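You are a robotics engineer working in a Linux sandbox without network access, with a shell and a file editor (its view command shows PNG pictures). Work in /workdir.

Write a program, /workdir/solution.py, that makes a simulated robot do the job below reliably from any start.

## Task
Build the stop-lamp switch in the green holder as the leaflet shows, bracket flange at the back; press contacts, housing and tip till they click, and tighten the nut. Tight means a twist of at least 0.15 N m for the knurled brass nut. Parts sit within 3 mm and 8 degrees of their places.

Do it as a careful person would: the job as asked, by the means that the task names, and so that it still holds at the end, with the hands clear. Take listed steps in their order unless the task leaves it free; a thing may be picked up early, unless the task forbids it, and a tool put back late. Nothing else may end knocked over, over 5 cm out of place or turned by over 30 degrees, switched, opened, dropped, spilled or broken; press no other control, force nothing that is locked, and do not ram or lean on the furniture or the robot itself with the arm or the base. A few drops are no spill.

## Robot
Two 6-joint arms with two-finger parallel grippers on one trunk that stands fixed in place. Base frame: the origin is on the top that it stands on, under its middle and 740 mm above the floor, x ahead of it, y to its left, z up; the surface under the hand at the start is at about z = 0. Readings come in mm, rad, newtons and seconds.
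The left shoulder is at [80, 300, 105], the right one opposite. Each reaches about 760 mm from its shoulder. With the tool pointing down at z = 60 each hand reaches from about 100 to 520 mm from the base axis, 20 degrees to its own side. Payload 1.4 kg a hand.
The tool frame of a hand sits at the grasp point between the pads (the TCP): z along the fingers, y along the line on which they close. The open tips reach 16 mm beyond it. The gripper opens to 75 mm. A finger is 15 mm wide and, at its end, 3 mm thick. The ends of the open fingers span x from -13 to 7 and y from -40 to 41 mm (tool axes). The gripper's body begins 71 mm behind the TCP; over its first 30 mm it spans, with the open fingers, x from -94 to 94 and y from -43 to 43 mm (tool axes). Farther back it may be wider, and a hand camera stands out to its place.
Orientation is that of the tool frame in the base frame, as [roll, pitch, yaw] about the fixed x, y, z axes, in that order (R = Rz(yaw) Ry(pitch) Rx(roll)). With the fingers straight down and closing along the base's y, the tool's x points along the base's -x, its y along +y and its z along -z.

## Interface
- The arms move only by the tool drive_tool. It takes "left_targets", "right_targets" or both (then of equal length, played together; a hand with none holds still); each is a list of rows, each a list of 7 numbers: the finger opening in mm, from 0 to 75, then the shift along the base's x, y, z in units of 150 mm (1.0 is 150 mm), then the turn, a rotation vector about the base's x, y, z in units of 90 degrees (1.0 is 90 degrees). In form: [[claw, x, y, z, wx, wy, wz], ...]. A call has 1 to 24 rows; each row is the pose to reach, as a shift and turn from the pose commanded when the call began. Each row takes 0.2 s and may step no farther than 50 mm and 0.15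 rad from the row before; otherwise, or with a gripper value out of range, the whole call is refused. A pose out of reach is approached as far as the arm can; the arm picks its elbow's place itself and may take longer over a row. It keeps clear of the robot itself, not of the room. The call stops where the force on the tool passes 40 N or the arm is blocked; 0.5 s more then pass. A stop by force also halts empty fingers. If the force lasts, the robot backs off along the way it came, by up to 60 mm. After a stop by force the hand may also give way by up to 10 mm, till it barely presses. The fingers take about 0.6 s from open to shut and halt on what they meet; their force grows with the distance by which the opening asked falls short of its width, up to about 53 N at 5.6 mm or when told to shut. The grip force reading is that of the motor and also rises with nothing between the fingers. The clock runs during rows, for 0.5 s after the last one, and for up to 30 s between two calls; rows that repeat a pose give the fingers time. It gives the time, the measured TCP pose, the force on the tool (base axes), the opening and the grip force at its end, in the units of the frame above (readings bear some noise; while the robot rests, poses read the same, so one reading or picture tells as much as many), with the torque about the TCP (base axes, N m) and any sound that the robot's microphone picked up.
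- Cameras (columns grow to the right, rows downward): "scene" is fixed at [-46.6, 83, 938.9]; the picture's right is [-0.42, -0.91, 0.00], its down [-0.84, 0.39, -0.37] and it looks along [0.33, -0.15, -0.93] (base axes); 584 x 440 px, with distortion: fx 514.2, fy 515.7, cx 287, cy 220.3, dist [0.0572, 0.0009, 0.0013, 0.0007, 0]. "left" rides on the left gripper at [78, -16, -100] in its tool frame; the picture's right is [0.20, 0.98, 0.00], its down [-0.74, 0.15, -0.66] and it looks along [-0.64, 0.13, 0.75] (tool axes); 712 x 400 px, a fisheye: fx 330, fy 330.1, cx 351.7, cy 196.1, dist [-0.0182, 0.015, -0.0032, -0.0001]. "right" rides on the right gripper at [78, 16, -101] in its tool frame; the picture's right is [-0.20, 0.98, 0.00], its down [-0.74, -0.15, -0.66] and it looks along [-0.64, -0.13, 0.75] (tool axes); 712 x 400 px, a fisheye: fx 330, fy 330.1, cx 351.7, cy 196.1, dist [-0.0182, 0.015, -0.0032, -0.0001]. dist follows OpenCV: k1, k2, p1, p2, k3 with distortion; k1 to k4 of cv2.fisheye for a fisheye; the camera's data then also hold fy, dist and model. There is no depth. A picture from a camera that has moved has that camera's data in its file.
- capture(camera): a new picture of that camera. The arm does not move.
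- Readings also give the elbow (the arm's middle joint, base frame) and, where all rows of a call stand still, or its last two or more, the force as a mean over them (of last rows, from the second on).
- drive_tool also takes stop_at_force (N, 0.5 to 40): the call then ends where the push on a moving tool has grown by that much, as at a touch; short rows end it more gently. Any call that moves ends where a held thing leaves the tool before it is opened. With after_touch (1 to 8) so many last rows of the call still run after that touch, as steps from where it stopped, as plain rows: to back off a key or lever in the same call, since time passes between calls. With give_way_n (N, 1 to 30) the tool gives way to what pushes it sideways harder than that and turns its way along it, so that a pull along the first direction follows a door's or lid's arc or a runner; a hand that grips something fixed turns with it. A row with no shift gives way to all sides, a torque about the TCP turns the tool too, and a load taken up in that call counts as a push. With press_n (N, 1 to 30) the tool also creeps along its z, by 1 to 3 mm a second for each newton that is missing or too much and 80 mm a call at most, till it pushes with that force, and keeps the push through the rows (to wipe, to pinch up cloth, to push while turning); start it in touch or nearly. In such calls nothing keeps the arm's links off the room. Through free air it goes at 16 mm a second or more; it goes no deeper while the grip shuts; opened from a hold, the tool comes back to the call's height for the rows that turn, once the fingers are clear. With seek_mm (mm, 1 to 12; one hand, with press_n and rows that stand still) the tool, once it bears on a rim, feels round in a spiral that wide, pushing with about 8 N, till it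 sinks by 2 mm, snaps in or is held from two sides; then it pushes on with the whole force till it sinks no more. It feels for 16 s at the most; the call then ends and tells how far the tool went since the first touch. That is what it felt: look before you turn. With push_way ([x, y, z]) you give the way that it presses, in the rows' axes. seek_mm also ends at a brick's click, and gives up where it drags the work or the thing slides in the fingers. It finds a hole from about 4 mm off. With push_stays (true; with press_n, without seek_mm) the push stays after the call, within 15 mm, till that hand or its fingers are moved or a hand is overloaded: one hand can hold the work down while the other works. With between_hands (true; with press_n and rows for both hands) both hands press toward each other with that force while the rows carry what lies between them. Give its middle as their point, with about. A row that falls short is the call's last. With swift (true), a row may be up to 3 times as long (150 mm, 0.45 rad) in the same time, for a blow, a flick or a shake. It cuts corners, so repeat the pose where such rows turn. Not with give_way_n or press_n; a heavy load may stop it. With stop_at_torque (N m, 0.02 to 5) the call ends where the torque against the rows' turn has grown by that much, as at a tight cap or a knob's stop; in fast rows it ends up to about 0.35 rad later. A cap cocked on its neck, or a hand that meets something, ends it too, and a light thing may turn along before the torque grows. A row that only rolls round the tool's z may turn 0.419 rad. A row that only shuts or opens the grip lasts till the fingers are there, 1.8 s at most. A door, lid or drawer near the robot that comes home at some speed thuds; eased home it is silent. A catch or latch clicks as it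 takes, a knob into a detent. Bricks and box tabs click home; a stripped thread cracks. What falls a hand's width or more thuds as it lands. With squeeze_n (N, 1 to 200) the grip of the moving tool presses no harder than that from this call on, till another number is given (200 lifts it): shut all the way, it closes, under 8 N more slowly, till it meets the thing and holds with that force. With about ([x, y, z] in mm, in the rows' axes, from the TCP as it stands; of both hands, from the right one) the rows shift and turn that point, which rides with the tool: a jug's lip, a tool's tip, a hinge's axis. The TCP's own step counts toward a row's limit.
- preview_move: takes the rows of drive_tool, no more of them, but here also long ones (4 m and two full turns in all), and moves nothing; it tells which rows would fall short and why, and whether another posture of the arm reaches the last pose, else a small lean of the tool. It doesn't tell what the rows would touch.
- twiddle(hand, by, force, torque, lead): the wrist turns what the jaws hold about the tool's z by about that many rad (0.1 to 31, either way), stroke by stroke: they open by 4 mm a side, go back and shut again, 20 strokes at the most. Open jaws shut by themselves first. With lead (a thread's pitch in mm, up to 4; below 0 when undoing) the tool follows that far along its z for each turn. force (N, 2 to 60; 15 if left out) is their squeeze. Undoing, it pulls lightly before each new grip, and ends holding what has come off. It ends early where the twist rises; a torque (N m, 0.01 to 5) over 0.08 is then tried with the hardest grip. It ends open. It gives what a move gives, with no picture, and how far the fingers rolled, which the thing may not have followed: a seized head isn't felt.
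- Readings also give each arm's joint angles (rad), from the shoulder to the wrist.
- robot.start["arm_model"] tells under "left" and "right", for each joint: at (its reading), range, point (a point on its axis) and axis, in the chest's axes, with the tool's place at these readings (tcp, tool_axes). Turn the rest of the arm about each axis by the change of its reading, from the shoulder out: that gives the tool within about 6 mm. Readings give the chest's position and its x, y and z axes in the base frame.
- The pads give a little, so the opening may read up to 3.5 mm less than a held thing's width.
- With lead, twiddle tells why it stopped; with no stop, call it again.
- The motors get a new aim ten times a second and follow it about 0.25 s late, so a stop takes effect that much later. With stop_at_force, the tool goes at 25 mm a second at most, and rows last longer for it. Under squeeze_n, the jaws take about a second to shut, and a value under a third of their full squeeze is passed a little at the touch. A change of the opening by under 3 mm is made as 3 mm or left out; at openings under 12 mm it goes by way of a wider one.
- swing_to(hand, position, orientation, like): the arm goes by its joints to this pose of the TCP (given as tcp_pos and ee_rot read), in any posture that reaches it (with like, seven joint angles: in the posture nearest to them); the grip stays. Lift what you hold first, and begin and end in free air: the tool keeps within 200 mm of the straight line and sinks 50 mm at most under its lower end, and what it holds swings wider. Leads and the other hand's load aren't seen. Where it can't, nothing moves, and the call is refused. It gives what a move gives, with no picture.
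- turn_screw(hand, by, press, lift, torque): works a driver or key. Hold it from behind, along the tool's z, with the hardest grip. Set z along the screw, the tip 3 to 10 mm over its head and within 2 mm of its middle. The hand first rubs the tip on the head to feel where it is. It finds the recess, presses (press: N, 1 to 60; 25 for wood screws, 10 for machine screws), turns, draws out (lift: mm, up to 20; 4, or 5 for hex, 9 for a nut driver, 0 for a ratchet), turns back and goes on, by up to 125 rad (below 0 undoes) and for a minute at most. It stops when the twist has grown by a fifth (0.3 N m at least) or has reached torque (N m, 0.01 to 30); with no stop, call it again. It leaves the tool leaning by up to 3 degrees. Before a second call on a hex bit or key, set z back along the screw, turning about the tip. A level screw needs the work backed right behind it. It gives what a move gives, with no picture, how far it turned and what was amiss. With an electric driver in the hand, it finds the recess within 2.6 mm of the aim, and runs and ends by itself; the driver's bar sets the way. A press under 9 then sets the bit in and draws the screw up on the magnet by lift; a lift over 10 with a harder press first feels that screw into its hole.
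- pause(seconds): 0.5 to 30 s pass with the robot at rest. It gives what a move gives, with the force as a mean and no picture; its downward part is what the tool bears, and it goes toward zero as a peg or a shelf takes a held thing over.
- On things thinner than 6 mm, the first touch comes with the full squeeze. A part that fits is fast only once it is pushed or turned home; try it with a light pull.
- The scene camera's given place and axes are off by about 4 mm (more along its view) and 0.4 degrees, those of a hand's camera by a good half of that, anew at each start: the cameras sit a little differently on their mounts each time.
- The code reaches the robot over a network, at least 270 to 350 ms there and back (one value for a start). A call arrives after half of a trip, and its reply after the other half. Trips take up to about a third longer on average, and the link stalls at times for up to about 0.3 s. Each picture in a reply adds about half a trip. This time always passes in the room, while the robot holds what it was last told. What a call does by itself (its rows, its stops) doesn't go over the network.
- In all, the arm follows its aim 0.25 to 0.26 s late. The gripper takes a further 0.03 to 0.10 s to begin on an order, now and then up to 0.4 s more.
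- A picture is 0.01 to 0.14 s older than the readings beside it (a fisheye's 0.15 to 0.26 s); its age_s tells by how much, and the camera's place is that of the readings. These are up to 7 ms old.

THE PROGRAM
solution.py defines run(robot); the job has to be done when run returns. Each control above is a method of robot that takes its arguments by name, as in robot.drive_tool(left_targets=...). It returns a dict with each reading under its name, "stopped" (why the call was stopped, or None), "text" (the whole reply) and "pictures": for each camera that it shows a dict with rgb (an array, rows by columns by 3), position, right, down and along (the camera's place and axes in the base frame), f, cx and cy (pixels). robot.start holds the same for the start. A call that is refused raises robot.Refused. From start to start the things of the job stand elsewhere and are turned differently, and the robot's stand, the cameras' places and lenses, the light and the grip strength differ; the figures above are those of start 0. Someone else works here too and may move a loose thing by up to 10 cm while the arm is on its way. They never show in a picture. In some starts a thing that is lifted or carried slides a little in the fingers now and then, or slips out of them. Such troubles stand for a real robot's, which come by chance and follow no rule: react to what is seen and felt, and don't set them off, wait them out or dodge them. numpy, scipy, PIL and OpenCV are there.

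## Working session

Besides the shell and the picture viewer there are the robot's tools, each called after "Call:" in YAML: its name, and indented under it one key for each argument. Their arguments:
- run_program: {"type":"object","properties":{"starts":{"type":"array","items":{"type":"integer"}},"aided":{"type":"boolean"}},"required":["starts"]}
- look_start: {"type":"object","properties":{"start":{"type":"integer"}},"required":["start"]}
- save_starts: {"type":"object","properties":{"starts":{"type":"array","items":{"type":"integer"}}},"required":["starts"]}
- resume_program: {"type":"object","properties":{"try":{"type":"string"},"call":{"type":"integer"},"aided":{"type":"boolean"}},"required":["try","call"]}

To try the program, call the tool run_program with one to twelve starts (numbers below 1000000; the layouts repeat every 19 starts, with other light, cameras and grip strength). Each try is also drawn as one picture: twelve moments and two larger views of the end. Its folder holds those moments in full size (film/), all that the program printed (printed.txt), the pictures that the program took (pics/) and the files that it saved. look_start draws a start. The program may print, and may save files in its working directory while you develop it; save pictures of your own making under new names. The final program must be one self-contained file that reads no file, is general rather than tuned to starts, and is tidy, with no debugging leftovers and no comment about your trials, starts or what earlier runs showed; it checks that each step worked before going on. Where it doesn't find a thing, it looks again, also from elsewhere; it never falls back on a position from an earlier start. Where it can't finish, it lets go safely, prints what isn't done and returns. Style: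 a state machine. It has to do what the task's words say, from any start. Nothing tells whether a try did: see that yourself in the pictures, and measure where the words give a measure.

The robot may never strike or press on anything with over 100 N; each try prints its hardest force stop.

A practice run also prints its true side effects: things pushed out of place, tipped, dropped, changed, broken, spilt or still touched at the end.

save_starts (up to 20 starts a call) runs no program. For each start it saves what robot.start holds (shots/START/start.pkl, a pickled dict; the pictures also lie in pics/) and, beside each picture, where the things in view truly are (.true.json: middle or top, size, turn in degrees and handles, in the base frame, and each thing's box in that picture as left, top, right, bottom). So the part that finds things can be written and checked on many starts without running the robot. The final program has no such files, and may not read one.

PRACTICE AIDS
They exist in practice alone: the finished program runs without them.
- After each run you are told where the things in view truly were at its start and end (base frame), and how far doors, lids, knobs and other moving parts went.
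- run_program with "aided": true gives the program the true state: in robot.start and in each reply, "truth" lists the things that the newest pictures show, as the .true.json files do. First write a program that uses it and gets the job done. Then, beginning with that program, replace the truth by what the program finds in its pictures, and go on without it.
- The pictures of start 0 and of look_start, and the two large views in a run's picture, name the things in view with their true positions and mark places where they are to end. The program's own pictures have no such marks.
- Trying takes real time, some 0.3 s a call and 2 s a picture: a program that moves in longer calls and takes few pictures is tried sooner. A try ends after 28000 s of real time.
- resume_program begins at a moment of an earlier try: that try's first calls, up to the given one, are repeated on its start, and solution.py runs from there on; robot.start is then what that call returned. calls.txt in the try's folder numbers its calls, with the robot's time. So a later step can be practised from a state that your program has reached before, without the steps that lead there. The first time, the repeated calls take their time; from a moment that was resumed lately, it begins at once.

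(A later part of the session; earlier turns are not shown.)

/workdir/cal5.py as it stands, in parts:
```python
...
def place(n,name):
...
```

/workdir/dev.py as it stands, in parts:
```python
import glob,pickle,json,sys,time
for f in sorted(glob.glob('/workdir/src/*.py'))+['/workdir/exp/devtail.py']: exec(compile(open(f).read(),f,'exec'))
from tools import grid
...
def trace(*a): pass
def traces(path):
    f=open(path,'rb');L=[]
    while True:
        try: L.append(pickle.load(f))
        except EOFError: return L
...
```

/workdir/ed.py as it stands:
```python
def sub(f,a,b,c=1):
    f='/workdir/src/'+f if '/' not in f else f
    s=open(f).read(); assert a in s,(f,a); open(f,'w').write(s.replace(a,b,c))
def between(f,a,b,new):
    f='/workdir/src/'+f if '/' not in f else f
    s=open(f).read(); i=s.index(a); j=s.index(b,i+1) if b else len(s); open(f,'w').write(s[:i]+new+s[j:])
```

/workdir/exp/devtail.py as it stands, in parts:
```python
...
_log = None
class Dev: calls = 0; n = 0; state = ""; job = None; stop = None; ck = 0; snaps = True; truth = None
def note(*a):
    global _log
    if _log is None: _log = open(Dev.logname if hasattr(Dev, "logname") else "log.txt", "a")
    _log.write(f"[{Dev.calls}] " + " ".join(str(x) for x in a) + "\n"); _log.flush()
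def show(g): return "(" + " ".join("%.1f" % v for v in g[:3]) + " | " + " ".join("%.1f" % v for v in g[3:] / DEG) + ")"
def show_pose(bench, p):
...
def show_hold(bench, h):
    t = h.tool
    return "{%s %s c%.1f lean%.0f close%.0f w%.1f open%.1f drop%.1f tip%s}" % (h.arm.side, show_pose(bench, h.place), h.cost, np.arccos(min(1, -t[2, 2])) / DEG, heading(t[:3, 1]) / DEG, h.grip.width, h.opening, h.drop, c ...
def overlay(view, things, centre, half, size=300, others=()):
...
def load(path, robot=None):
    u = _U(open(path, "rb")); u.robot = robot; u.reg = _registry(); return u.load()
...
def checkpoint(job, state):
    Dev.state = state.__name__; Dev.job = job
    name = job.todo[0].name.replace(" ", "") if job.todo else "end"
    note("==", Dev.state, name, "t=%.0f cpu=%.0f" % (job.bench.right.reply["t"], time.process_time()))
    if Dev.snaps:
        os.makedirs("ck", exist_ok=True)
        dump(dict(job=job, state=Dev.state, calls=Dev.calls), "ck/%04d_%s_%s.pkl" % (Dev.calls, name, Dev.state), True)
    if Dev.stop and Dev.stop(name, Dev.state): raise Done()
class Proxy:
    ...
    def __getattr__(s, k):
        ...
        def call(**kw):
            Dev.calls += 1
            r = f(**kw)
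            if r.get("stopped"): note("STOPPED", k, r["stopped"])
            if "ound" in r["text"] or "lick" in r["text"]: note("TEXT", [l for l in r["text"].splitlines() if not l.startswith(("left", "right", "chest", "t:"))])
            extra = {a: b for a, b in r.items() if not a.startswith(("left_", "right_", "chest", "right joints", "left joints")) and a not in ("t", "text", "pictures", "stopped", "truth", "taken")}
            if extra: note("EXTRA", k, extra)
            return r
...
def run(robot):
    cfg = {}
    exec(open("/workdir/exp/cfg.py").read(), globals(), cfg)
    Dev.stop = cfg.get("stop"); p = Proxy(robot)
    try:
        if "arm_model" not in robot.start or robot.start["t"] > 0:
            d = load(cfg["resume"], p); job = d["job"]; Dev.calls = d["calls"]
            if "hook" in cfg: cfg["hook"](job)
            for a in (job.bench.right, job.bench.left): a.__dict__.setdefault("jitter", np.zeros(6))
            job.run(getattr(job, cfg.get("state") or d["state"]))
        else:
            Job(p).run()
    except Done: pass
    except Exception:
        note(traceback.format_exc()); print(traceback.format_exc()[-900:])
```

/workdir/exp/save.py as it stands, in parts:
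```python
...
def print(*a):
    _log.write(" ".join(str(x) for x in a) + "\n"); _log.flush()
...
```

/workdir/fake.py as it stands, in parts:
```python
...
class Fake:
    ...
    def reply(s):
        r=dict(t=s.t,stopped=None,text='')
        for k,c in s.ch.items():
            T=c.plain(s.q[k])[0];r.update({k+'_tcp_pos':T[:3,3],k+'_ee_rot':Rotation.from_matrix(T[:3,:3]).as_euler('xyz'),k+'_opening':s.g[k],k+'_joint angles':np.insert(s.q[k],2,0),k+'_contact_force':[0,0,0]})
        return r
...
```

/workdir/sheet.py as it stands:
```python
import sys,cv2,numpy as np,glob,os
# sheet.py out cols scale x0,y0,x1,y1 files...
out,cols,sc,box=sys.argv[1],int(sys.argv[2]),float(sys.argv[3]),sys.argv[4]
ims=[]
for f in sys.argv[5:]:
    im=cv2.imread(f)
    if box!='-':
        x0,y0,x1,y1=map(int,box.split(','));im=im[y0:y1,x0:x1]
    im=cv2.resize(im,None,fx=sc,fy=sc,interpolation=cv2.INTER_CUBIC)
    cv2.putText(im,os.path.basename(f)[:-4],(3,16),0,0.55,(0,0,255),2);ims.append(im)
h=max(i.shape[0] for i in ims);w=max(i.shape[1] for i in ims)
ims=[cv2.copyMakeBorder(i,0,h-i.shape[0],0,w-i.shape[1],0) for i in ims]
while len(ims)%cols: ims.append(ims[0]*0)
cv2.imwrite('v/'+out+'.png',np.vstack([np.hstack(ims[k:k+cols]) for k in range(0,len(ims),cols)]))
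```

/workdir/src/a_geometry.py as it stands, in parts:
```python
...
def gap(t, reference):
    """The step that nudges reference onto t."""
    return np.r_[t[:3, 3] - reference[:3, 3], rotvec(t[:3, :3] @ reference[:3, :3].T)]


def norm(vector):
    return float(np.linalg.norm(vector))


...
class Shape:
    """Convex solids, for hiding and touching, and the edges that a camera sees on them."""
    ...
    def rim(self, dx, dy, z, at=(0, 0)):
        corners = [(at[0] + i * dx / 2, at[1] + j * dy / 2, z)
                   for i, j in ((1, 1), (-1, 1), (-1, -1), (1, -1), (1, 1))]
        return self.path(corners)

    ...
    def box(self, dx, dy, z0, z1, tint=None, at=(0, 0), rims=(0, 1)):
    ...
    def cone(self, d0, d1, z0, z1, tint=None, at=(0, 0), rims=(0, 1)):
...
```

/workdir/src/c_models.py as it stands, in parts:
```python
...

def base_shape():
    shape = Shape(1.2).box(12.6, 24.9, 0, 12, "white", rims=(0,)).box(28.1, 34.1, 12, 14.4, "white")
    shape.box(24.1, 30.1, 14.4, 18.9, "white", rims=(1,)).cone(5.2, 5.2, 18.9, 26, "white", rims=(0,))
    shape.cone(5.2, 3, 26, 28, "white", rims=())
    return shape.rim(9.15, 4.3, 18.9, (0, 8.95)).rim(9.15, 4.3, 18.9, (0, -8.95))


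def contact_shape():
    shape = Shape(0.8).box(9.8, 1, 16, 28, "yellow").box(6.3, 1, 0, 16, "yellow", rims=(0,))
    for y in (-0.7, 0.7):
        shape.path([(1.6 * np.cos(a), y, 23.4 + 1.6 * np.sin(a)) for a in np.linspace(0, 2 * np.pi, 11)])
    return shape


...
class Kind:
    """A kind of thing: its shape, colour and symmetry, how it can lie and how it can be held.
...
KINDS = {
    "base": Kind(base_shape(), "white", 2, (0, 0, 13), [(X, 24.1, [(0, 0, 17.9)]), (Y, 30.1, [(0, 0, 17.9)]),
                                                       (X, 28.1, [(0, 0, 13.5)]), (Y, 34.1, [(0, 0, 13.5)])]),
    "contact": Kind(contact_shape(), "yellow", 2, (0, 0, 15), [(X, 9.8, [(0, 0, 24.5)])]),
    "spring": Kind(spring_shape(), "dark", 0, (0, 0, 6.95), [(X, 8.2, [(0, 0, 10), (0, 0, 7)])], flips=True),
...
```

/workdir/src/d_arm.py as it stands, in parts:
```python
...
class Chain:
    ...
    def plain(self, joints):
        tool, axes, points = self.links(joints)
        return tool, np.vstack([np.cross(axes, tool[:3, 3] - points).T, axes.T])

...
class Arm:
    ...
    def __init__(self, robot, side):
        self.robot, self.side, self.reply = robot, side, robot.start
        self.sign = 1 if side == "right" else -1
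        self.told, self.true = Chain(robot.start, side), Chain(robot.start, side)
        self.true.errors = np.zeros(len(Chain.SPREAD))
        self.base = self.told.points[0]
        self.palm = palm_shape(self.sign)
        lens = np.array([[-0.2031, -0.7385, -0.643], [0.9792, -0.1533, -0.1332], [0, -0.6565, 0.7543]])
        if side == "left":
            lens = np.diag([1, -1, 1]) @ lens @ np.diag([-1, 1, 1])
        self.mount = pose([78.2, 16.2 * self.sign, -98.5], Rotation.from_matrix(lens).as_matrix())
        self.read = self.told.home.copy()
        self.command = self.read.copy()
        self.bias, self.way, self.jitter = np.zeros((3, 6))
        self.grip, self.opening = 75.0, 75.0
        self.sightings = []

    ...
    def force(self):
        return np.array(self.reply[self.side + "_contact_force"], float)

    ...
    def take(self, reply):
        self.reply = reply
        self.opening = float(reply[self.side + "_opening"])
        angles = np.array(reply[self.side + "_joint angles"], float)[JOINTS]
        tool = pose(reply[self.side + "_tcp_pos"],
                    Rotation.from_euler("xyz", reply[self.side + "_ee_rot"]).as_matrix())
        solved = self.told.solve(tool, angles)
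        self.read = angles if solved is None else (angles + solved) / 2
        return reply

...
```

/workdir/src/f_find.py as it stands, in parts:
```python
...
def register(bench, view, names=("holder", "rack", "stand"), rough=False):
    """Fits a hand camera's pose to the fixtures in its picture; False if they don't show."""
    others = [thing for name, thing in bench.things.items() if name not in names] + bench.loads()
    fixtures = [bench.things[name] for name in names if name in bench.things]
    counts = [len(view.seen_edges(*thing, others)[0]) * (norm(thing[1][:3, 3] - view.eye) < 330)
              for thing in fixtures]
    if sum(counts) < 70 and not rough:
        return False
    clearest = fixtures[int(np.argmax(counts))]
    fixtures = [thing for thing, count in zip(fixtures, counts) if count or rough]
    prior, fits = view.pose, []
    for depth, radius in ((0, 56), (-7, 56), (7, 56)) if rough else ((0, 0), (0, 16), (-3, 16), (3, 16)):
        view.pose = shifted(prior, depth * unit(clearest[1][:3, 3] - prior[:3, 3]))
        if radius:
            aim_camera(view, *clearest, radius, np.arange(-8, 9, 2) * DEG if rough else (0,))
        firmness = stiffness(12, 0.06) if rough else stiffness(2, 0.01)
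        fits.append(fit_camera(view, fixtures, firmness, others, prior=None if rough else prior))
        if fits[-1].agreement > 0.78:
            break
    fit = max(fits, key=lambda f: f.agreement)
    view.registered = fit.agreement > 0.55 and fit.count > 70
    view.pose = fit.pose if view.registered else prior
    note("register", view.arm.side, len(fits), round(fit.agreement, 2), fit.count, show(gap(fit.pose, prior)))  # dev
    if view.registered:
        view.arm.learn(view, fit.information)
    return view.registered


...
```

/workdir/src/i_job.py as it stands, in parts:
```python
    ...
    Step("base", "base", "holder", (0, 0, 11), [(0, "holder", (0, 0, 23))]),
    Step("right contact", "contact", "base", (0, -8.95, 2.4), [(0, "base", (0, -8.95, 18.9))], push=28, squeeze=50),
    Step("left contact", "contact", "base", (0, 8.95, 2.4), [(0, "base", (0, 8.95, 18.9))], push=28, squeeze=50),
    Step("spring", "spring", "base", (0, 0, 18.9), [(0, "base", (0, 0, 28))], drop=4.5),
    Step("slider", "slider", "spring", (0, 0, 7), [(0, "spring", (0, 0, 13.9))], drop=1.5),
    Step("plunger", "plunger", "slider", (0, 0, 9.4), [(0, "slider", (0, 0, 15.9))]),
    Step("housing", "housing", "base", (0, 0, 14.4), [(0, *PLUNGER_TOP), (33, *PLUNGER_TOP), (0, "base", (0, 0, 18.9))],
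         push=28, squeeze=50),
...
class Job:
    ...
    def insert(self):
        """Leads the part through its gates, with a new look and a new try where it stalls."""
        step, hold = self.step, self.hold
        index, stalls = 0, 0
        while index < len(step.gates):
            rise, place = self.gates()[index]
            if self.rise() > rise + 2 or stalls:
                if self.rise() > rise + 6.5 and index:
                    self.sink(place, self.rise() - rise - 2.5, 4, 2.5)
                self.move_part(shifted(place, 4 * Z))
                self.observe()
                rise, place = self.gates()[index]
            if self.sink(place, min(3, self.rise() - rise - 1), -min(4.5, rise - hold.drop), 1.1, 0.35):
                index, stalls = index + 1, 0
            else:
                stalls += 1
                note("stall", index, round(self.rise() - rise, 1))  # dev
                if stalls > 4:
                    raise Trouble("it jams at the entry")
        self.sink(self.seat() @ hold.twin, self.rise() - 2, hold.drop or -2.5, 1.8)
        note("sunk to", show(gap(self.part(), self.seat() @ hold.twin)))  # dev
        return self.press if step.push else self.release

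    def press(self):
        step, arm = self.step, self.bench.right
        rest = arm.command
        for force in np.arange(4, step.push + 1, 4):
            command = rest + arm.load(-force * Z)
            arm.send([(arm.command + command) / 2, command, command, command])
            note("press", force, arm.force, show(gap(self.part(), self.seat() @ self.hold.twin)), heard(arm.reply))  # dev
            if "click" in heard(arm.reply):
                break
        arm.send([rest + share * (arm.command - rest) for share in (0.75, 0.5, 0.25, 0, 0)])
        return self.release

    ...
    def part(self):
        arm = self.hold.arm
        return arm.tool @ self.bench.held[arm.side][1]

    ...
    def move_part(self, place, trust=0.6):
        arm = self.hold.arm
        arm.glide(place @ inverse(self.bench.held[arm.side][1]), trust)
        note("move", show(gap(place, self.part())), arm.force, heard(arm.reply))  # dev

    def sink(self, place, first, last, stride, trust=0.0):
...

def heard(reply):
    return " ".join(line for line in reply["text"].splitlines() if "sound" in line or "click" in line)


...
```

```bash
cd /workdir && cat > p.py <<'E'
from ed import *
between('c_models.py','def base_shape','def contact_shape','''def base_shape():
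    shape = Shape(1.2).box(14, 25.9, 0, 12, "white", rims=(0,)).box(28.1, 34, 12, 14, "white")
    shape.box(24.2, 30.1, 14, 18.2, "white", rims=(1,)).cone(5.3, 5.3, 18.2, 26, "white", rims=(0,))
    shape.cone(5.3, 3, 26, 28, "white", rims=())
    return shape.rim(9.4, 4.5, 18.2, (0, 9)).rim(9.4, 4.5, 18.2, (0, -9))


''')
between('c_models.py','    "base": Kind','    "contact": Kind','''    "base": Kind(base_shape(), "white", 2, (0, 0, 13), [(X, 28.1, [(0, 0, 17.5), (0, 0, 13)]), (Y, 34, [(0, 0, 17.5), (0, 0, 13)])]),
''')
sub('i_job.py','(0, -8.95, 2.4), [(0, "base", (0, -8.95, 18.9))]','(0, -9, 4.2), [(0, "base", (0, -9, 18.2))]')
sub('i_job.py','(0, 8.95, 2.4), [(0, "base", (0, 8.95, 18.9))]','(0, 9, 4.2), [(0, "base", (0, 9, 18.2))]')
sub('i_job.py','"base", (0, 0, 18.9), [(0, "base", (0, 0, 28))]','"base", (0, 0, 18.2), [(0, "base", (0, 0, 28))]')
sub('i_job.py','"base", (0, 0, 14.4), [','"base", (0, 0, 14), [')
sub('i_job.py','(0, "base", (0, 0, 18.9))]','(0, "base", (0, 0, 18.2))]')
between('i_job.py','def heard','def run','')
sub('i_job.py','''self.hold.twin)), heard(arm.reply))  # dev
            if "click" in heard(arm.reply):''','''self.hold.twin)))  # dev
            if "snap" in arm.sounds:''')
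sub('i_job.py','''        note("move", show(gap(place, self.part())), arm.force, heard(arm.reply))  # dev
''','''        moved(place, self.part(), arm.force)  # dev
''')
sub('i_job.py','''        step, hold = self.step, self.hold
        index, stalls = 0, 0''','''        step, hold = self.step, self.hold
        index, stalls, hold.arm.sounds = 0, 0, ""''')
sub('d_arm.py','''        self.reply = reply
''','''        self.reply = reply
        self.sounds += str(reply.get("heard") or "")
''')
sub('d_arm.py','''        self.sightings = []''','''        self.sightings, self.sounds = [], ""''')
sub('f_find.py','''    note("register", view''','''    if fit.agreement < 0.72 or norm(gap(fit.pose, prior)[:3]) > 2.2: note("register", view''')
sub('/workdir/exp/devtail.py','''a.__dict__.setdefault("jitter", np.zeros(6))''','''a.__dict__.setdefault("sounds", "")''')
sub('/workdir/exp/devtail.py','''    _log.write(f"[{Dev.calls}] "''','''    if Dev.moves: m, Dev.moves = Dev.moves, []; note("moves", " ".join(m))
    _log.write(f"[{Dev.calls}] "''')
sub('/workdir/exp/devtail.py','class Dev: calls = 0;','class Dev: moves = []; calls = 0;')
sub('/workdir/exp/devtail.py','def show(g)','''def moved(place, part, force):
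    Dev.moves.append("%.0f:%.1f,%.1f,%.1f" % (place[2, 3], *(part[:3, 3] - place[:3, 3])) + ("(%.0fN)" % force[2] if abs(force[2]) > 3 else ""))
def show(g)''')
sub('/workdir/exp/devtail.py','''    note("==", Dev.state''','''    if Dev.state in ("find", "insert", "recover", "finish", "survey", "put_down", "tighten"): note("==", Dev.state''')
sub('/workdir/exp/devtail.py','''            if "ound" in r["text"] or "lick" in r["text"]: note("TEXT", [l for l in r["text"].splitlines() if not l.startswith(("left", "right", "chest", "t:"))])
''','')
sub('/workdir/exp/devtail.py','''close%.0f w%.1f open%.1f drop%.1f tip%s}"''','''cl%.0f w%.0f o%.0f d%.1f tip%s}"''')
E
python3 p.py; cat > exp/cfg.py <<'E'
resume = "/workdir/runs/012_start0/ck/0202_spring_next_part.pkl"
stop = lambda name, state: name == "bracket"
E
./build.sh exp/devtail.py; cat > lg <<'E'
#!/bin/bash
# lg RUN [start]: log of a run
cat /workdir/runs/$1_start${2:-*}/log.txt | cut -c1-${W:-330}
E
chmod +x lg
```

```text
(no output)
```

Call:
resume_program:
  try: "012_start0"
  call: 202

```text
start 0: the program ran to its end; ended at 661 s after 207 calls; force stops 0; side effects: none; picture: runs/013_start0/film.png
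truly, at the start (base frame, mm): white terminal base middle [326.0, 42.0, 14.0], turned -48.0 degrees; steel spring middle [312.0, -24.0, 7.0], turned 172.0 degrees; yellow slider middle [349.0, -142.0, 8.0], turned -131.0 degrees; black plunger middle [297.0, -14.0, 20.0], turned -107.0 degrees; pedal bracket middle [216.0, -108.0, 2.0], turned 18.0 degrees; steel washer middle [265.0, -223.0, 6.0], turned -98.0 degrees; blue switch housing middle [300.0, -320.0, 26.0], turned 179.0 degrees; knurled brass nut middle [157.0, -307.0, 5.0], turned -72.0 degrees; red rubber tip middle [428.0, -273.0, 6.0], turned 157.0 degrees; fifth switch plunger middle [405.0, 286.0, 31.0], slid to 0.0 (shut 0.0, open 8.0); white door switch middle [402.0, 287.0, 8.0], turned -20.0 degrees; sixth switch plunger middle [406.0, 225.0, 31.0], slid to 0.0 (shut 0.0, open 8.0); third switch plunger middle [325.0, 286.0, 31.0], slid to 0.0 (shut 0.0, open 8.0); white door switch middle [402.0, 224.0, 8.0], turned 7.0 degrees; white door switch middle [322.0, 287.0, 8.0], turned -20.0 degrees; fourth switch plunger middle [326.0, 224.0, 31.0], slid to 0.0 (shut 0.0, open 8.0)
truly, at the end (base frame, mm): white terminal base middle [318.0, -80.0, 25.0], turned 90.0 degrees; black plunger middle [317.0, -80.0, 69.0], turned 132.0 degrees; pedal bracket middle [216.0, -108.0, 2.0], turned 18.0 degrees; steel washer middle [265.0, -223.0, 6.0], turned -98.0 degrees; blue switch housing middle [318.0, -80.0, 51.0], turned -90.0 degrees; knurled brass nut middle [157.0, -307.0, 5.0], turned -72.0 degrees; red rubber tip middle [428.0, -273.0, 6.0], turned 157.0 degrees; second switch plunger middle [246.0, 224.0, 31.0], slid to 0.0 (shut 0.0, open 8.0); white door switch middle [242.0, 224.0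, 8.0], turned 1.0 degrees; fourth switch plunger middle [326.0, 224.0, 31.0], slid to 0.0 (shut 0.0, open 8.0); white door switch middle [322.0, 224.0, 8.0], turned -4.0 degrees; sixth switch plunger middle [406.0, 225.0, 31.0], slid to 0.0 (shut 0.0, open 8.0); first switch plunger middle [246.0, 289.0, 31.0], slid to 0.0 (shut 0.0, open 8.0); white door switch middle [402.0, 224.0, 8.0], turned 7.0 degrees; white door switch middle [242.0, 289.0, 8.0], turned 13.0 degrees; leaflet middle [569.0, -57.0, 133.0], turned -91.0 degrees
truly, parts that move: fifth switch plunger slides from 0 (shut) to 8 (open) mm: 0 at the start, 0 to 0 on the way, 0 at the end; sixth switch plunger slides from 0 (shut) to 8 (open) mm: 0 at the start, 0 to 0 on the way, 0 at the end; third switch plunger slides from 0 (shut) to 8 (open) mm: 0 at the start, 0 to 0 on the way, 0 at the end; fourth switch plunger slides from 0 (shut) to 8 (open) mm: 0 at the start, 0 to 0 on the way, 0 at the end; first switch plunger slides from 0 (shut) to 8 (open) mm: 0 at the start, 0 to 0 on the way, 0 at the end; second switch plunger slides from 0 (shut) to 8 (open) mm: 0 at the start, 0 to 0 on the way, 0 at the end
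```

```bash
cd /workdir && ./lg 013; python3 sheet.py a 3 0.85 - $(ls runs/013_start0/snap/*.jpg | grep -E "insert|check" | head -9)
```

```text
[202] == find spring t=335 cpu=2
[202] plan 5.0 {right <-5.7 56.0 -0.2 t0 y90> c2.4 lean8 cl90 w8 o13 d0.0 tip[ 0.  -1.1  7.6]} {right <0.2 -0.3 28.3 t0 y-180> c2.2 lean8 cl-180 w8 o13 d4.5 tip[ 0.  -1.1  7.6]}
[205] sight 0.76 (0.3 0.2 0.0 | -0.0 -0.4 -0.0)
[206] take 11.906057784962625 (0.3 0.0 -1.3 | -0.1 -0.0 -0.0)
[207] sight 0.75 (0.2 -0.2 0.0 | 0.1 -0.2 0.0)
[208] take 1 (1.3 1.1 -1.3 | 0.4 -0.2 0.2)
[209] sight 0.79 (-0.1 0.1 -0.0 | -0.6 0.6 -0.0)
[215] take 0 (1.8 2.4 -1.0 | 0.4 -0.3 0.1)
[216] shut 7.5 8.2 40.5
[218] weigh 1 0.78 0.54 19 (1.3 -0.5 0.7 | 1.1 0.6 -0.1) 7.5
[218] carry {right <0.2 -0.3 28.3 t0 y-180> c2.2 lean8 cl-180 w8 o13 d4.5 tip[ 0.  -1.1  7.6]}
[223] host base 0.79 361 (0.0 0.3 0.2 | -0.1 0.1 0.1)
[223] weigh 2 0.73 0.52 59 (0.8 0.4 -2.1 | -0.5 2.7 0.0) 7.5
[224] moves 47:0.1,0.8,0.1
[224] == insert spring t=384 cpu=10
[227] moves 42:-0.2,-0.3,0.5
[227] host base 0.75 349 (-0.1 0.0 0.2 | 0.1 0.1 -0.1)
[227] weigh 2 0.59 0.56 63 (0.6 -0.1 -0.4 | -0.0 -0.9 -0.0) 7.5
[236] moves 41:0.4,1.1,-0.1 40:-0.0,0.3,-0.5 39:0.5,-0.1,0.0 38:0.3,-0.3,-0.2 37:-0.9,-0.4,-2.0 36:-0.7,-0.2,-1.1 35:-0.6,-0.1,-0.5 34:-0.5,-0.3,-0.5 33:-0.6,-0.4,0.3
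[236] sunk to (-0.6 -0.4 4.8 | 0.0 -0.1 -0.1)
[240] check 0.73 0.4 86 (0.1 -0.0 -0.6 | -1.3 -0.5 0.0) <0.4 0.0 28.1 t1 y0>
[240] == find slider t=402 cpu=10
[240] plan 0.02 {right <31.2 -62.1 0.2 t1 y49> c0.0 lean1 cl49 w15 o24 d0.0 tip[ 0.  -0.8  6.5]} {right <0.3 0.2 35.1 t0 y-180> c0.0 lean0 cl-180 w15 o20 d0.0 tip[ 0.  -0.8  6.5]}
[244] register right 1 0.97 169 (0.6 2.0 1.6 | -0.3 -0.1 0.1)
[244] sight 0.92 (-0.1 -0.3 0.0 | -0.2 -0.1 -0.4)
[245] take 14.509109355480536 (-1.1 0.1 0.8 | -0.1 -0.1 0.1)
[246] sight 0.88 (0.1 -0.1 0.0 | -0.2 -0.1 0.2)
[247] take 1 (-1.2 0.4 -0.4 | 0.2 -0.0 0.3)
[248] sight 0.88 (0.1 0.0 -0.0 | 0.2 -0.3 0.1)
[249] take 0 (-0.2 0.2 -0.1 | 0.0 -0.0 -0.1)
[250] shut 14.5 15 38.1
[252] weigh 1 0.76 1.0 129 (0.4 -0.2 -0.3 | 0.1 0.3 0.1) 14.5
[252] carry {right <0.3 0.2 35.1 t0 y-180> c0.0 lean0 cl-180 w15 o20 d0.0 tip[ 0.  -0.8  6.5]}
[257] host spring 0.81 100 (-0.2 -0.0 0.0 | -0.0 -0.1 0.0)
[257] weigh 2 0.88 0.98 202 (1.4 0.4 -2.0 | -0.4 0.6 -0.3) 14.5
[258] moves 51:0.4,-1.3,0.9
[258] == insert slider t=448 cpu=14
[261] moves 46:0.3,-0.4,-0.6
[261] host spring 0.42 12 (-0.1 -0.0 -0.0 | 0.0 -0.0 0.0)
[261] weigh 2 0.89 0.97 192 (-0.1 0.1 0.1 | -0.0 0.1 -0.1) 14.5
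[265] moves 44:0.1,-1.1,0.7 43:0.1,0.7,0.8 42:0.8,-0.4,0.8(6N) 41:0.7,-0.4,1.8(7N)
[265] stall 0 0.3
[268] moves 46:-0.1,-1.2,-0.1
[268] host spring 0.43 18 (-0.1 -0.0 0.0 | 0.0 -0.0 0.0)
[268] weigh 2 0.85 0.98 192 (-0.0 -0.0 0.0 | 0.0 0.0 -0.0) 14.5
[277] moves 45:0.8,0.0,0.5 44:-0.3,-0.1,0.1 43:0.5,-0.6,-1.0 42:0.3,-0.0,-0.1 41:0.5,0.7,0.6 40:-0.3,0.6,-0.1 39:-0.7,0.4,-0.7 38:-0.4,-0.0,-0.1 35:-0.2,-0.0,1.7(8N)
[277] sunk to (-0.2 -0.0 2.0 | 0.1 -0.0 0.2)
[281] check 0.83 1.0 379 (-0.1 -0.2 3.0 | 0.4 0.1 0.2) <-0.2 -0.1 38.2 t0 y0>
[281] == find plunger t=475 cpu=16
[281] plan 0.0 {right <-21.6 66.2 0.1 t0 y150> c0.0 lean0 cl150 w6 o14 d0.0 tip[ 0.  -0.8 26.5]} {right <-0.2 -0.2 47.6 t0 y30> c0.0 lean0 cl30 w6 o10 d0.0 tip[ 0.  -0.8 26.5]}
[283] sight 0.84 (0.1 -0.5 -0.0 | -0.2 0.2 0.0)
[284] take 19.562570781088393 (-2.9 1.1 1.4 | 0.6 0.3 -0.1)
[285] sight 0.87 (0.1 -0.0 -0.0 | -0.0 0.1 0.0)
[286] take 1 (-0.5 0.6 0.7 | 0.4 0.3 0.1)
[287] sight 0.85 (-0.0 -0.0 0.0 | 0.1 -0.3 -0.0)
[290] take 0 (-0.3 -0.2 -0.4 | -0.1 -0.3 0.0)
[291] shut 4.6 5.5 38.3
[293] weigh 1 0.81 0.96 68 (-0.5 0.1 -0.3 | -0.4 -0.4 -0.0) 4.6
[293] carry {right <-0.2 -0.2 47.6 t0 y30> c0.0 lean0 cl30 w6 o10 d0.0 tip[ 0.  -0.8 26.5]}
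[298] host slider 0.86 362 (-0.1 0.0 -0.0 | -0.3 -0.2 0.0)
[298] weigh 2 0.66 0.94 168 (-0.6 -0.2 0.2 | -0.2 -0.4 -0.0) 4.6
[299] moves 63:3.2,-1.2,-1.9
[299] == insert plunger t=514 cpu=19
[302] moves 58:-0.1,0.6,0.0
[302] host slider 0.88 336 (-0.1 0.1 0.1 | 0.0 -0.1 -0.1)
[302] weigh 2 0.71 0.96 167 (0.3 0.2 -0.1 | -0.1 0.4 -0.0) 4.6
[313] moves 57:0.3,0.1,0.0 56:0.5,-0.4,-0.1 55:-0.6,0.1,-0.5 54:-0.3,0.5,-0.2 53:-0.6,0.6,-0.2 52:0.0,0.5,0.5 51:-0.2,0.6,-0.2 50:-0.4,0.8,0.1 48:-0.8,0.6,0.1 46:-0.3,0.4,0.8(5N) 45:-0.9,1.1,1.8(10N)
[313] sunk to (-0.9 1.1 -0.7 | 0.3 -0.1 -0.2)
[317] check 0.77 0.9 200 (-0.3 0.5 -0.2 | -0.1 -0.1 -0.0) <-0.7 0.5 47.4 t0 y0>
[317] == find housing t=535 cpu=20
[317] plan 0.13 {right <-18.2 -240.4 0.3 t0 y89> c0.0 lean0 cl89 w28 o37 d0.0 tip[ 0.  -0.8 20.5]} {right <0.3 0.1 24.5 t0 y-180> c0.1 lean0 cl-180 w28 o33 d0.0 tip[ 0.  -0.8 20.5]}
[319] sight 0.75 (-0.8 1.1 0.0 | -0.1 -0.1 -0.3)
[320] take 35.55442151869458 (0.2 -1.1 0.7 | -0.4 0.1 -0.2)
[321] sight 0.78 (-0.0 -0.2 0.0 | -0.1 0.1 -0.1)
[322] take 1 (0.6 -1.4 -2.0 | 0.1 0.3 -0.2)
[323] sight 0.71 (0.2 -0.3 0.0 | -0.6 0.2 -0.3)
[325] take 0 (-0.0 0.4 0.2 | 0.2 -0.2 -0.0)
[326] shut 28.1 28.2 53.0
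[328] weigh 1 0.71 0.77 248 (1.2 -0.1 -0.6 | -0.1 0.5 0.4) 28.1
[328] carry {right <0.3 0.1 24.5 t0 y-180> c0.1 lean0 cl-180 w28 o33 d0.0 tip[ 0.  -0.8 20.5]}
[332] host base 0.76 311 (-0.0 0.0 0.1 | 0.1 0.1 -0.1)
[332] host plunger 0.78 147 (0.0 -0.1 -0.0 | -0.0 0.1 -0.0)
[332] weigh 2 0.76 0.81 389 (0.2 0.7 -0.4 | -0.8 -0.3 -0.6) 28.1
[333] moves 97:-1.3,-0.3,-0.1
[333] == insert housing t=564 cpu=23
[336] moves 92:-0.0,-0.5,-0.2
[336] host base 0.84 281 (0.1 -0.0 -0.0 | -0.2 -0.0 0.1)
[336] host plunger 0.81 89 (0.1 -0.1 -0.0 | 0.0 0.0 -0.0)
[336] weigh 2 0.77 0.8 379 (0.1 -0.0 -0.2 | 0.1 -0.1 -0.2) 28.1
[357] moves 91:1.5,1.8,-0.4 90:0.4,-0.1,0.6 89:-0.0,-0.6,0.5 88:-0.2,-0.0,0.1 87:-0.7,-0.6,-0.2 86:-0.7,-0.6,0.8 85:0.1,-0.7,0.0 84:0.2,-0.3,0.5 82:0.4,-0.2,0.2 79:0.0,-0.7,0.2 77:0.3,-0.3,0.9 74:-0.2,-0.8,-0.1 72:-0.2,-0.4,1.1 69:-0.6,-0.9,0.3 67:-1.0,-0.2,-0.6 64:-0.7,-0.7,-1.1 62:-1.1,0.0,-0.5 59:-0.4,-0.0,0.1 59:-0.4,-0.0,0.
[357] host base 0.72 237 (0.0 -0.0 0.0 | -0.1 -0.0 0.2)
[357] host plunger 0.0 0 (0.0 0.0 0.0 | 0.0 0.0 0.0)
[357] weigh 2 0.78 0.79 368 (0.1 0.1 -0.3 | -0.2 -0.1 0.1) 28.1
[362] moves 58:-0.4,-0.2,-0.5 57:-0.0,0.1,0.3 56:-0.1,-0.4,-0.7 55:-0.2,-0.3,0.5 54:0.6,-0.5,1.5
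[362] stall 1 0.2
[365] moves 59:0.2,0.3,0.1
[365] host base 0.74 253 (0.0 -0.0 -0.0 | -0.1 -0.1 0.0)
[365] host plunger 0.0 0 (0.0 0.0 0.0 | 0.0 0.0 0.0)
[365] weigh 2 0.81 0.78 368 (0.0 -0.1 -0.0 | 0.2 0.1 0.1) 28.1
[384] moves 58:-0.1,0.2,-0.8 57:-0.3,0.4,0.2 56:-0.6,-0.7,-0.4 55:-0.5,-0.7,0.6 54:-0.4,-0.4,0.5 53:-0.2,0.1,1.2 52:-0.0,-0.4,0.3 51:0.1,0.4,0.6 49:-0.1,-0.4,0.1 47:-0.1,-0.3,0.5 44:-0.2,-0.4,0.1 42:0.0,-0.1,0.4 40:-0.0,-0.0,0.6 37:-0.5,-0.7,0.3 35:0.8,-0.4,1.0 33:0.6,0.1,0.4 33:0.8,0.3,0.3
[384] host base 0.48 141 (-0.0 0.0 0.0 | -0.0 -0.0 -0.1)
[384] host plunger 0.35 14 (0.1 -0.0 -0.0 | 0.0 0.1 -0.0)
[384] weigh 2 0.75 0.82 345 (-0.1 0.1 0.0 | -0.2 -0.2 -0.1) 28.1
[389] moves 32:-0.7,-0.8,-1.7 31:0.6,-0.6,-0.1 30:-0.5,-0.1,0.5 29:-0.1,-0.3,0.9 28:0.2,-0.7,1.7
[389] stall 2 0.6
[392] moves 33:-0.1,-0.5,0.9
[392] host base 0.5 154 (0.0 0.1 0.0 | -0.0 0.1 -0.1)
[392] host plunger 0.24 16 (-0.0 0.0 0.0 | -0.0 -0.0 0.0)
[392] weigh 2 0.73 0.81 349 (0.0 -0.2 -0.1 | 0.2 -0.0 0.2) 28.1
[401] moves 32:-0.1,-1.2,0.2 31:0.1,0.3,0.3 30:-0.5,-0.3,-0.3 29:-0.7,0.8,0.3 28:-0.7,0.6,1.0 27:-1.1,1.2,1.0 26:-1.1,1.1,1.0 25:-1.1,1.1,1.1(4N) 24:-1.3,0.8,1.7(7N)
[401] sunk to (-1.3 0.8 0.8 | 0.1 0.2 -0.2)
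[402] press 4 [-0.1 -0.3  9.5] (-1.1 0.5 0.1 | 0.2 0.2 -0.4)
[403] press 8 [-1.1 -1.7 10.9] (-1.1 0.8 -0.0 | 0.2 0.2 -0.4)
[404] EXTRA drive_tool {'heard': 'snap'}
[404] press 12 [-0.5  0.1 13.8] (-1.0 0.4 -1.3 | 0.3 0.3 -0.5)
[409] check 0.82 0.92 503 (-0.5 -0.0 0.5 | 0.3 -0.0 -0.2) <-0.1 0.1 25.1 t0 y-0>
```

View /workdir/v/a.png

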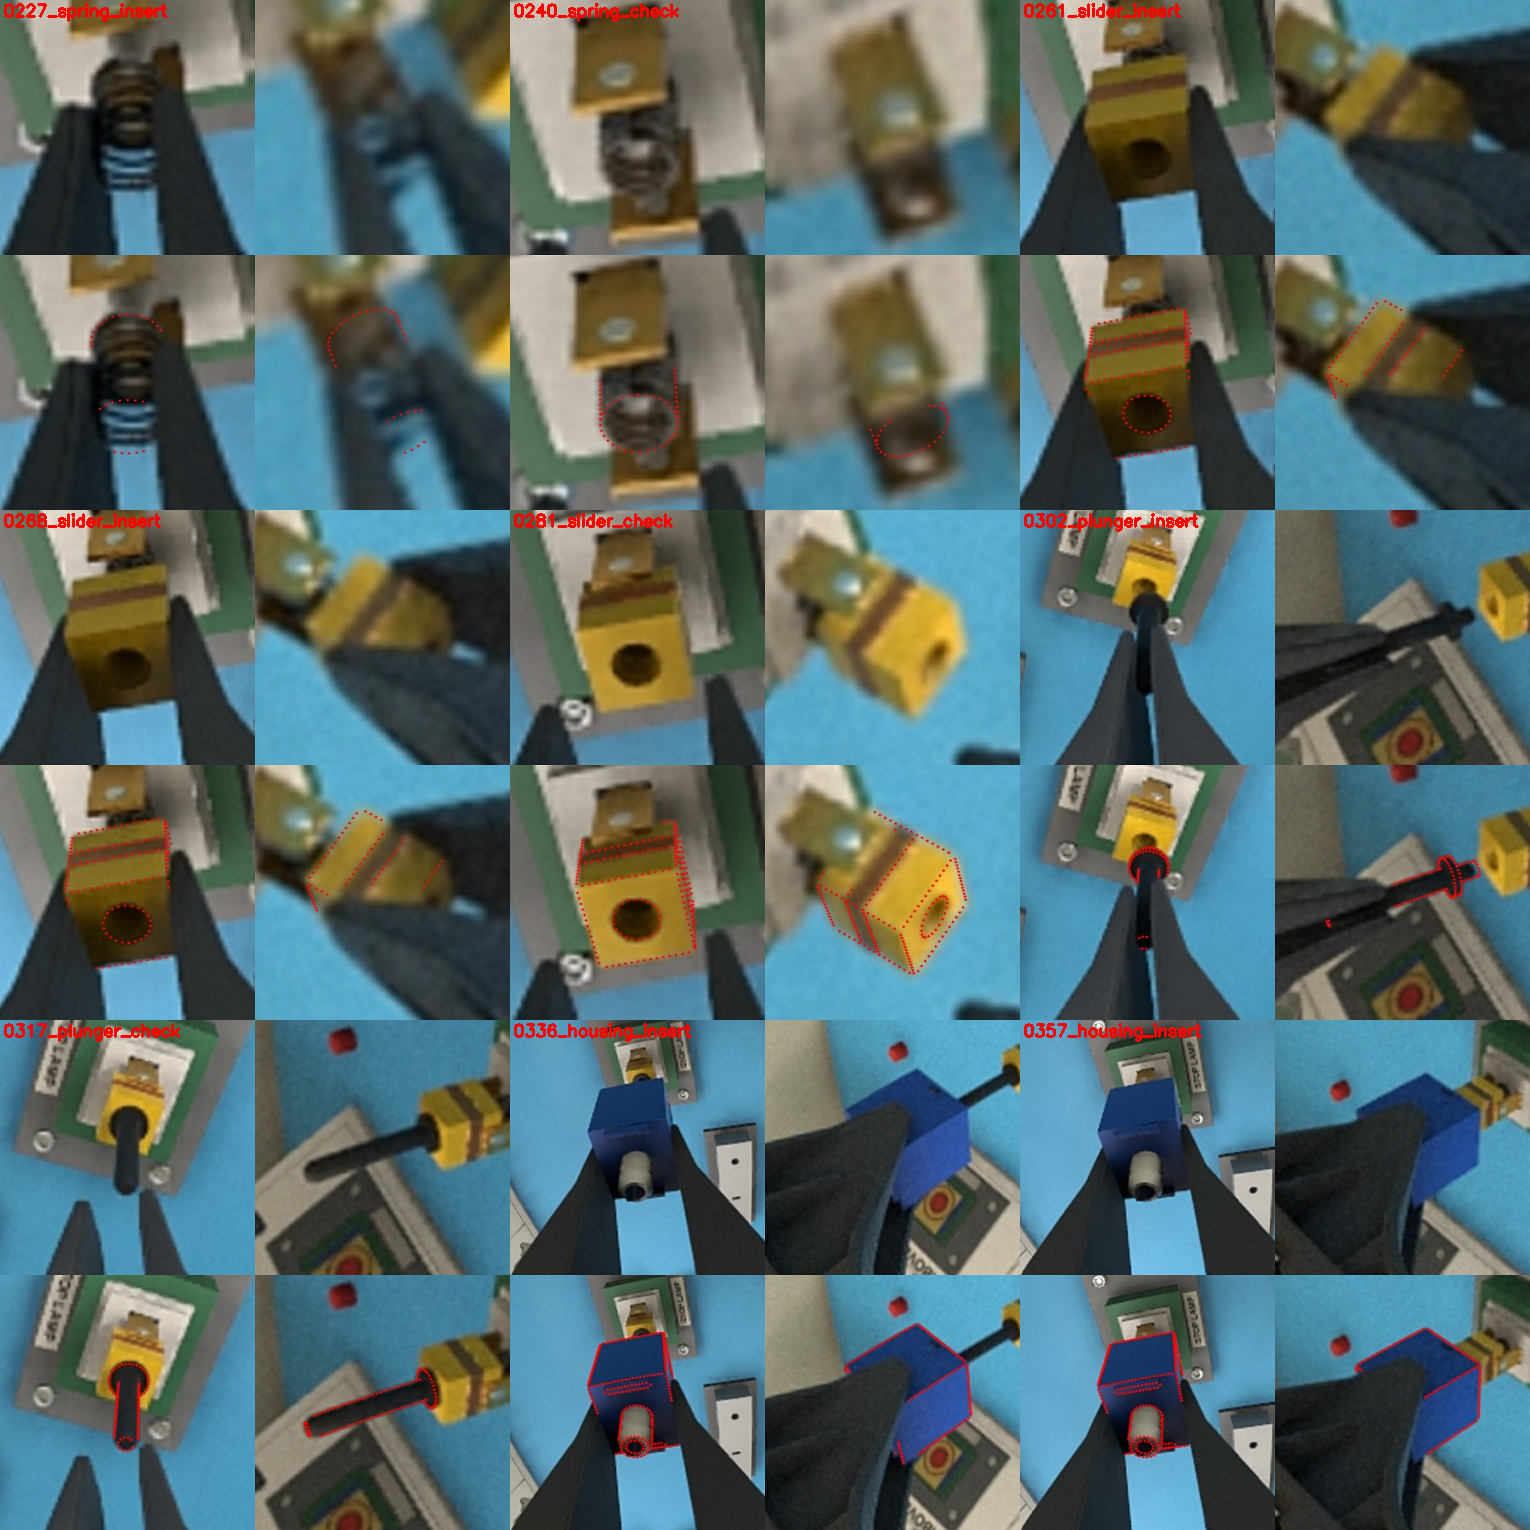

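```bash
cd /workdir && cat > t4.py <<'E'
from dev import *
job=load('runs/007_start0/ck/0313_base_align.pkl')['job'];arm=job.bench.right
L=[t for r in ('012','013') for t in traces(f'runs/{r}_start0/trace.pkl') if t['side']=='right']
free=np.array([t['state'] in('take','align','put_down') or (t['state']=='insert' and abs(t['reply']['right_contact_force'][2])<1.5 and False) or (t['state']=='release' and np.abs(t['batch'][-1]-t['before']).max()>.02) for t in L])
print(len(L),free.sum())
def feats(q):
    tool,J=arm.told.plain(q);return tool,J
JJ=[feats(t['read']) for t in L]
def sim(j,band,soft):
    x=None;out=[];f=0
    for t in L:
        last=t['before'][j]
        for c in t['batch'][:,j]:
            d=c-last;last=c
            if soft==0: f=np.clip(f+d,-band,band)
            else:
                s=np.sign(d);f=s*band+(f-s*band)*np.exp(-abs(d)/soft)
        out.append(f)
    return np.array(out)
for j in range(6):
    lag=np.array([t['batch'][-1][j]-t['read'][j] for t in L]);res=[]
    G=np.array([[1,J[2,1],J[2,2],J[2,3]] for _,J in JJ])
    for band in np.arange(0,14,0.5)*1e-3:
        for soft in (0,2e-3,4e-3,8e-3,16e-3,32e-3):
            r=(lag-sim(j,band,soft))[free];c=np.linalg.lstsq(G[free],r,rcond=None)[0]
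            res.append(((r-G[free]@c).std()*1e3,band*1e3,soft*1e3,r.mean()*1e3,r.std()*1e3))
    res.sort();print(j,np.round(res[0],2),np.round([r for r in res if r[2]==0][0],2),'none %.2f'%(lag[free].std()*1e3))
E
python3 t4.py
```

```text
244 75
0 [1.55 1.   2.   0.31 1.65] [1.57 1.   0.   0.3  1.67] none 1.83
1 [ 3.8   4.5   0.   -0.12  4.12] [ 3.8   4.5   0.   -0.12  4.12] none 6.38
2 [ 4.46  3.5   2.   -1.45  4.6 ] [ 4.47  3.5   0.   -1.45  4.61] none 5.80
3 [11.6  10.5   4.   -2.09 12.65] [11.63  9.5   0.   -2.18 12.75] none 16.53
4 [ 3.2   8.    8.   -0.87  3.23] [ 3.35  7.5   0.   -0.92  3.36] none 7.82
5 [2.76 8.5  8.   0.36 2.84] [2.87 8.   0.   0.54 2.99] none 8.62
```

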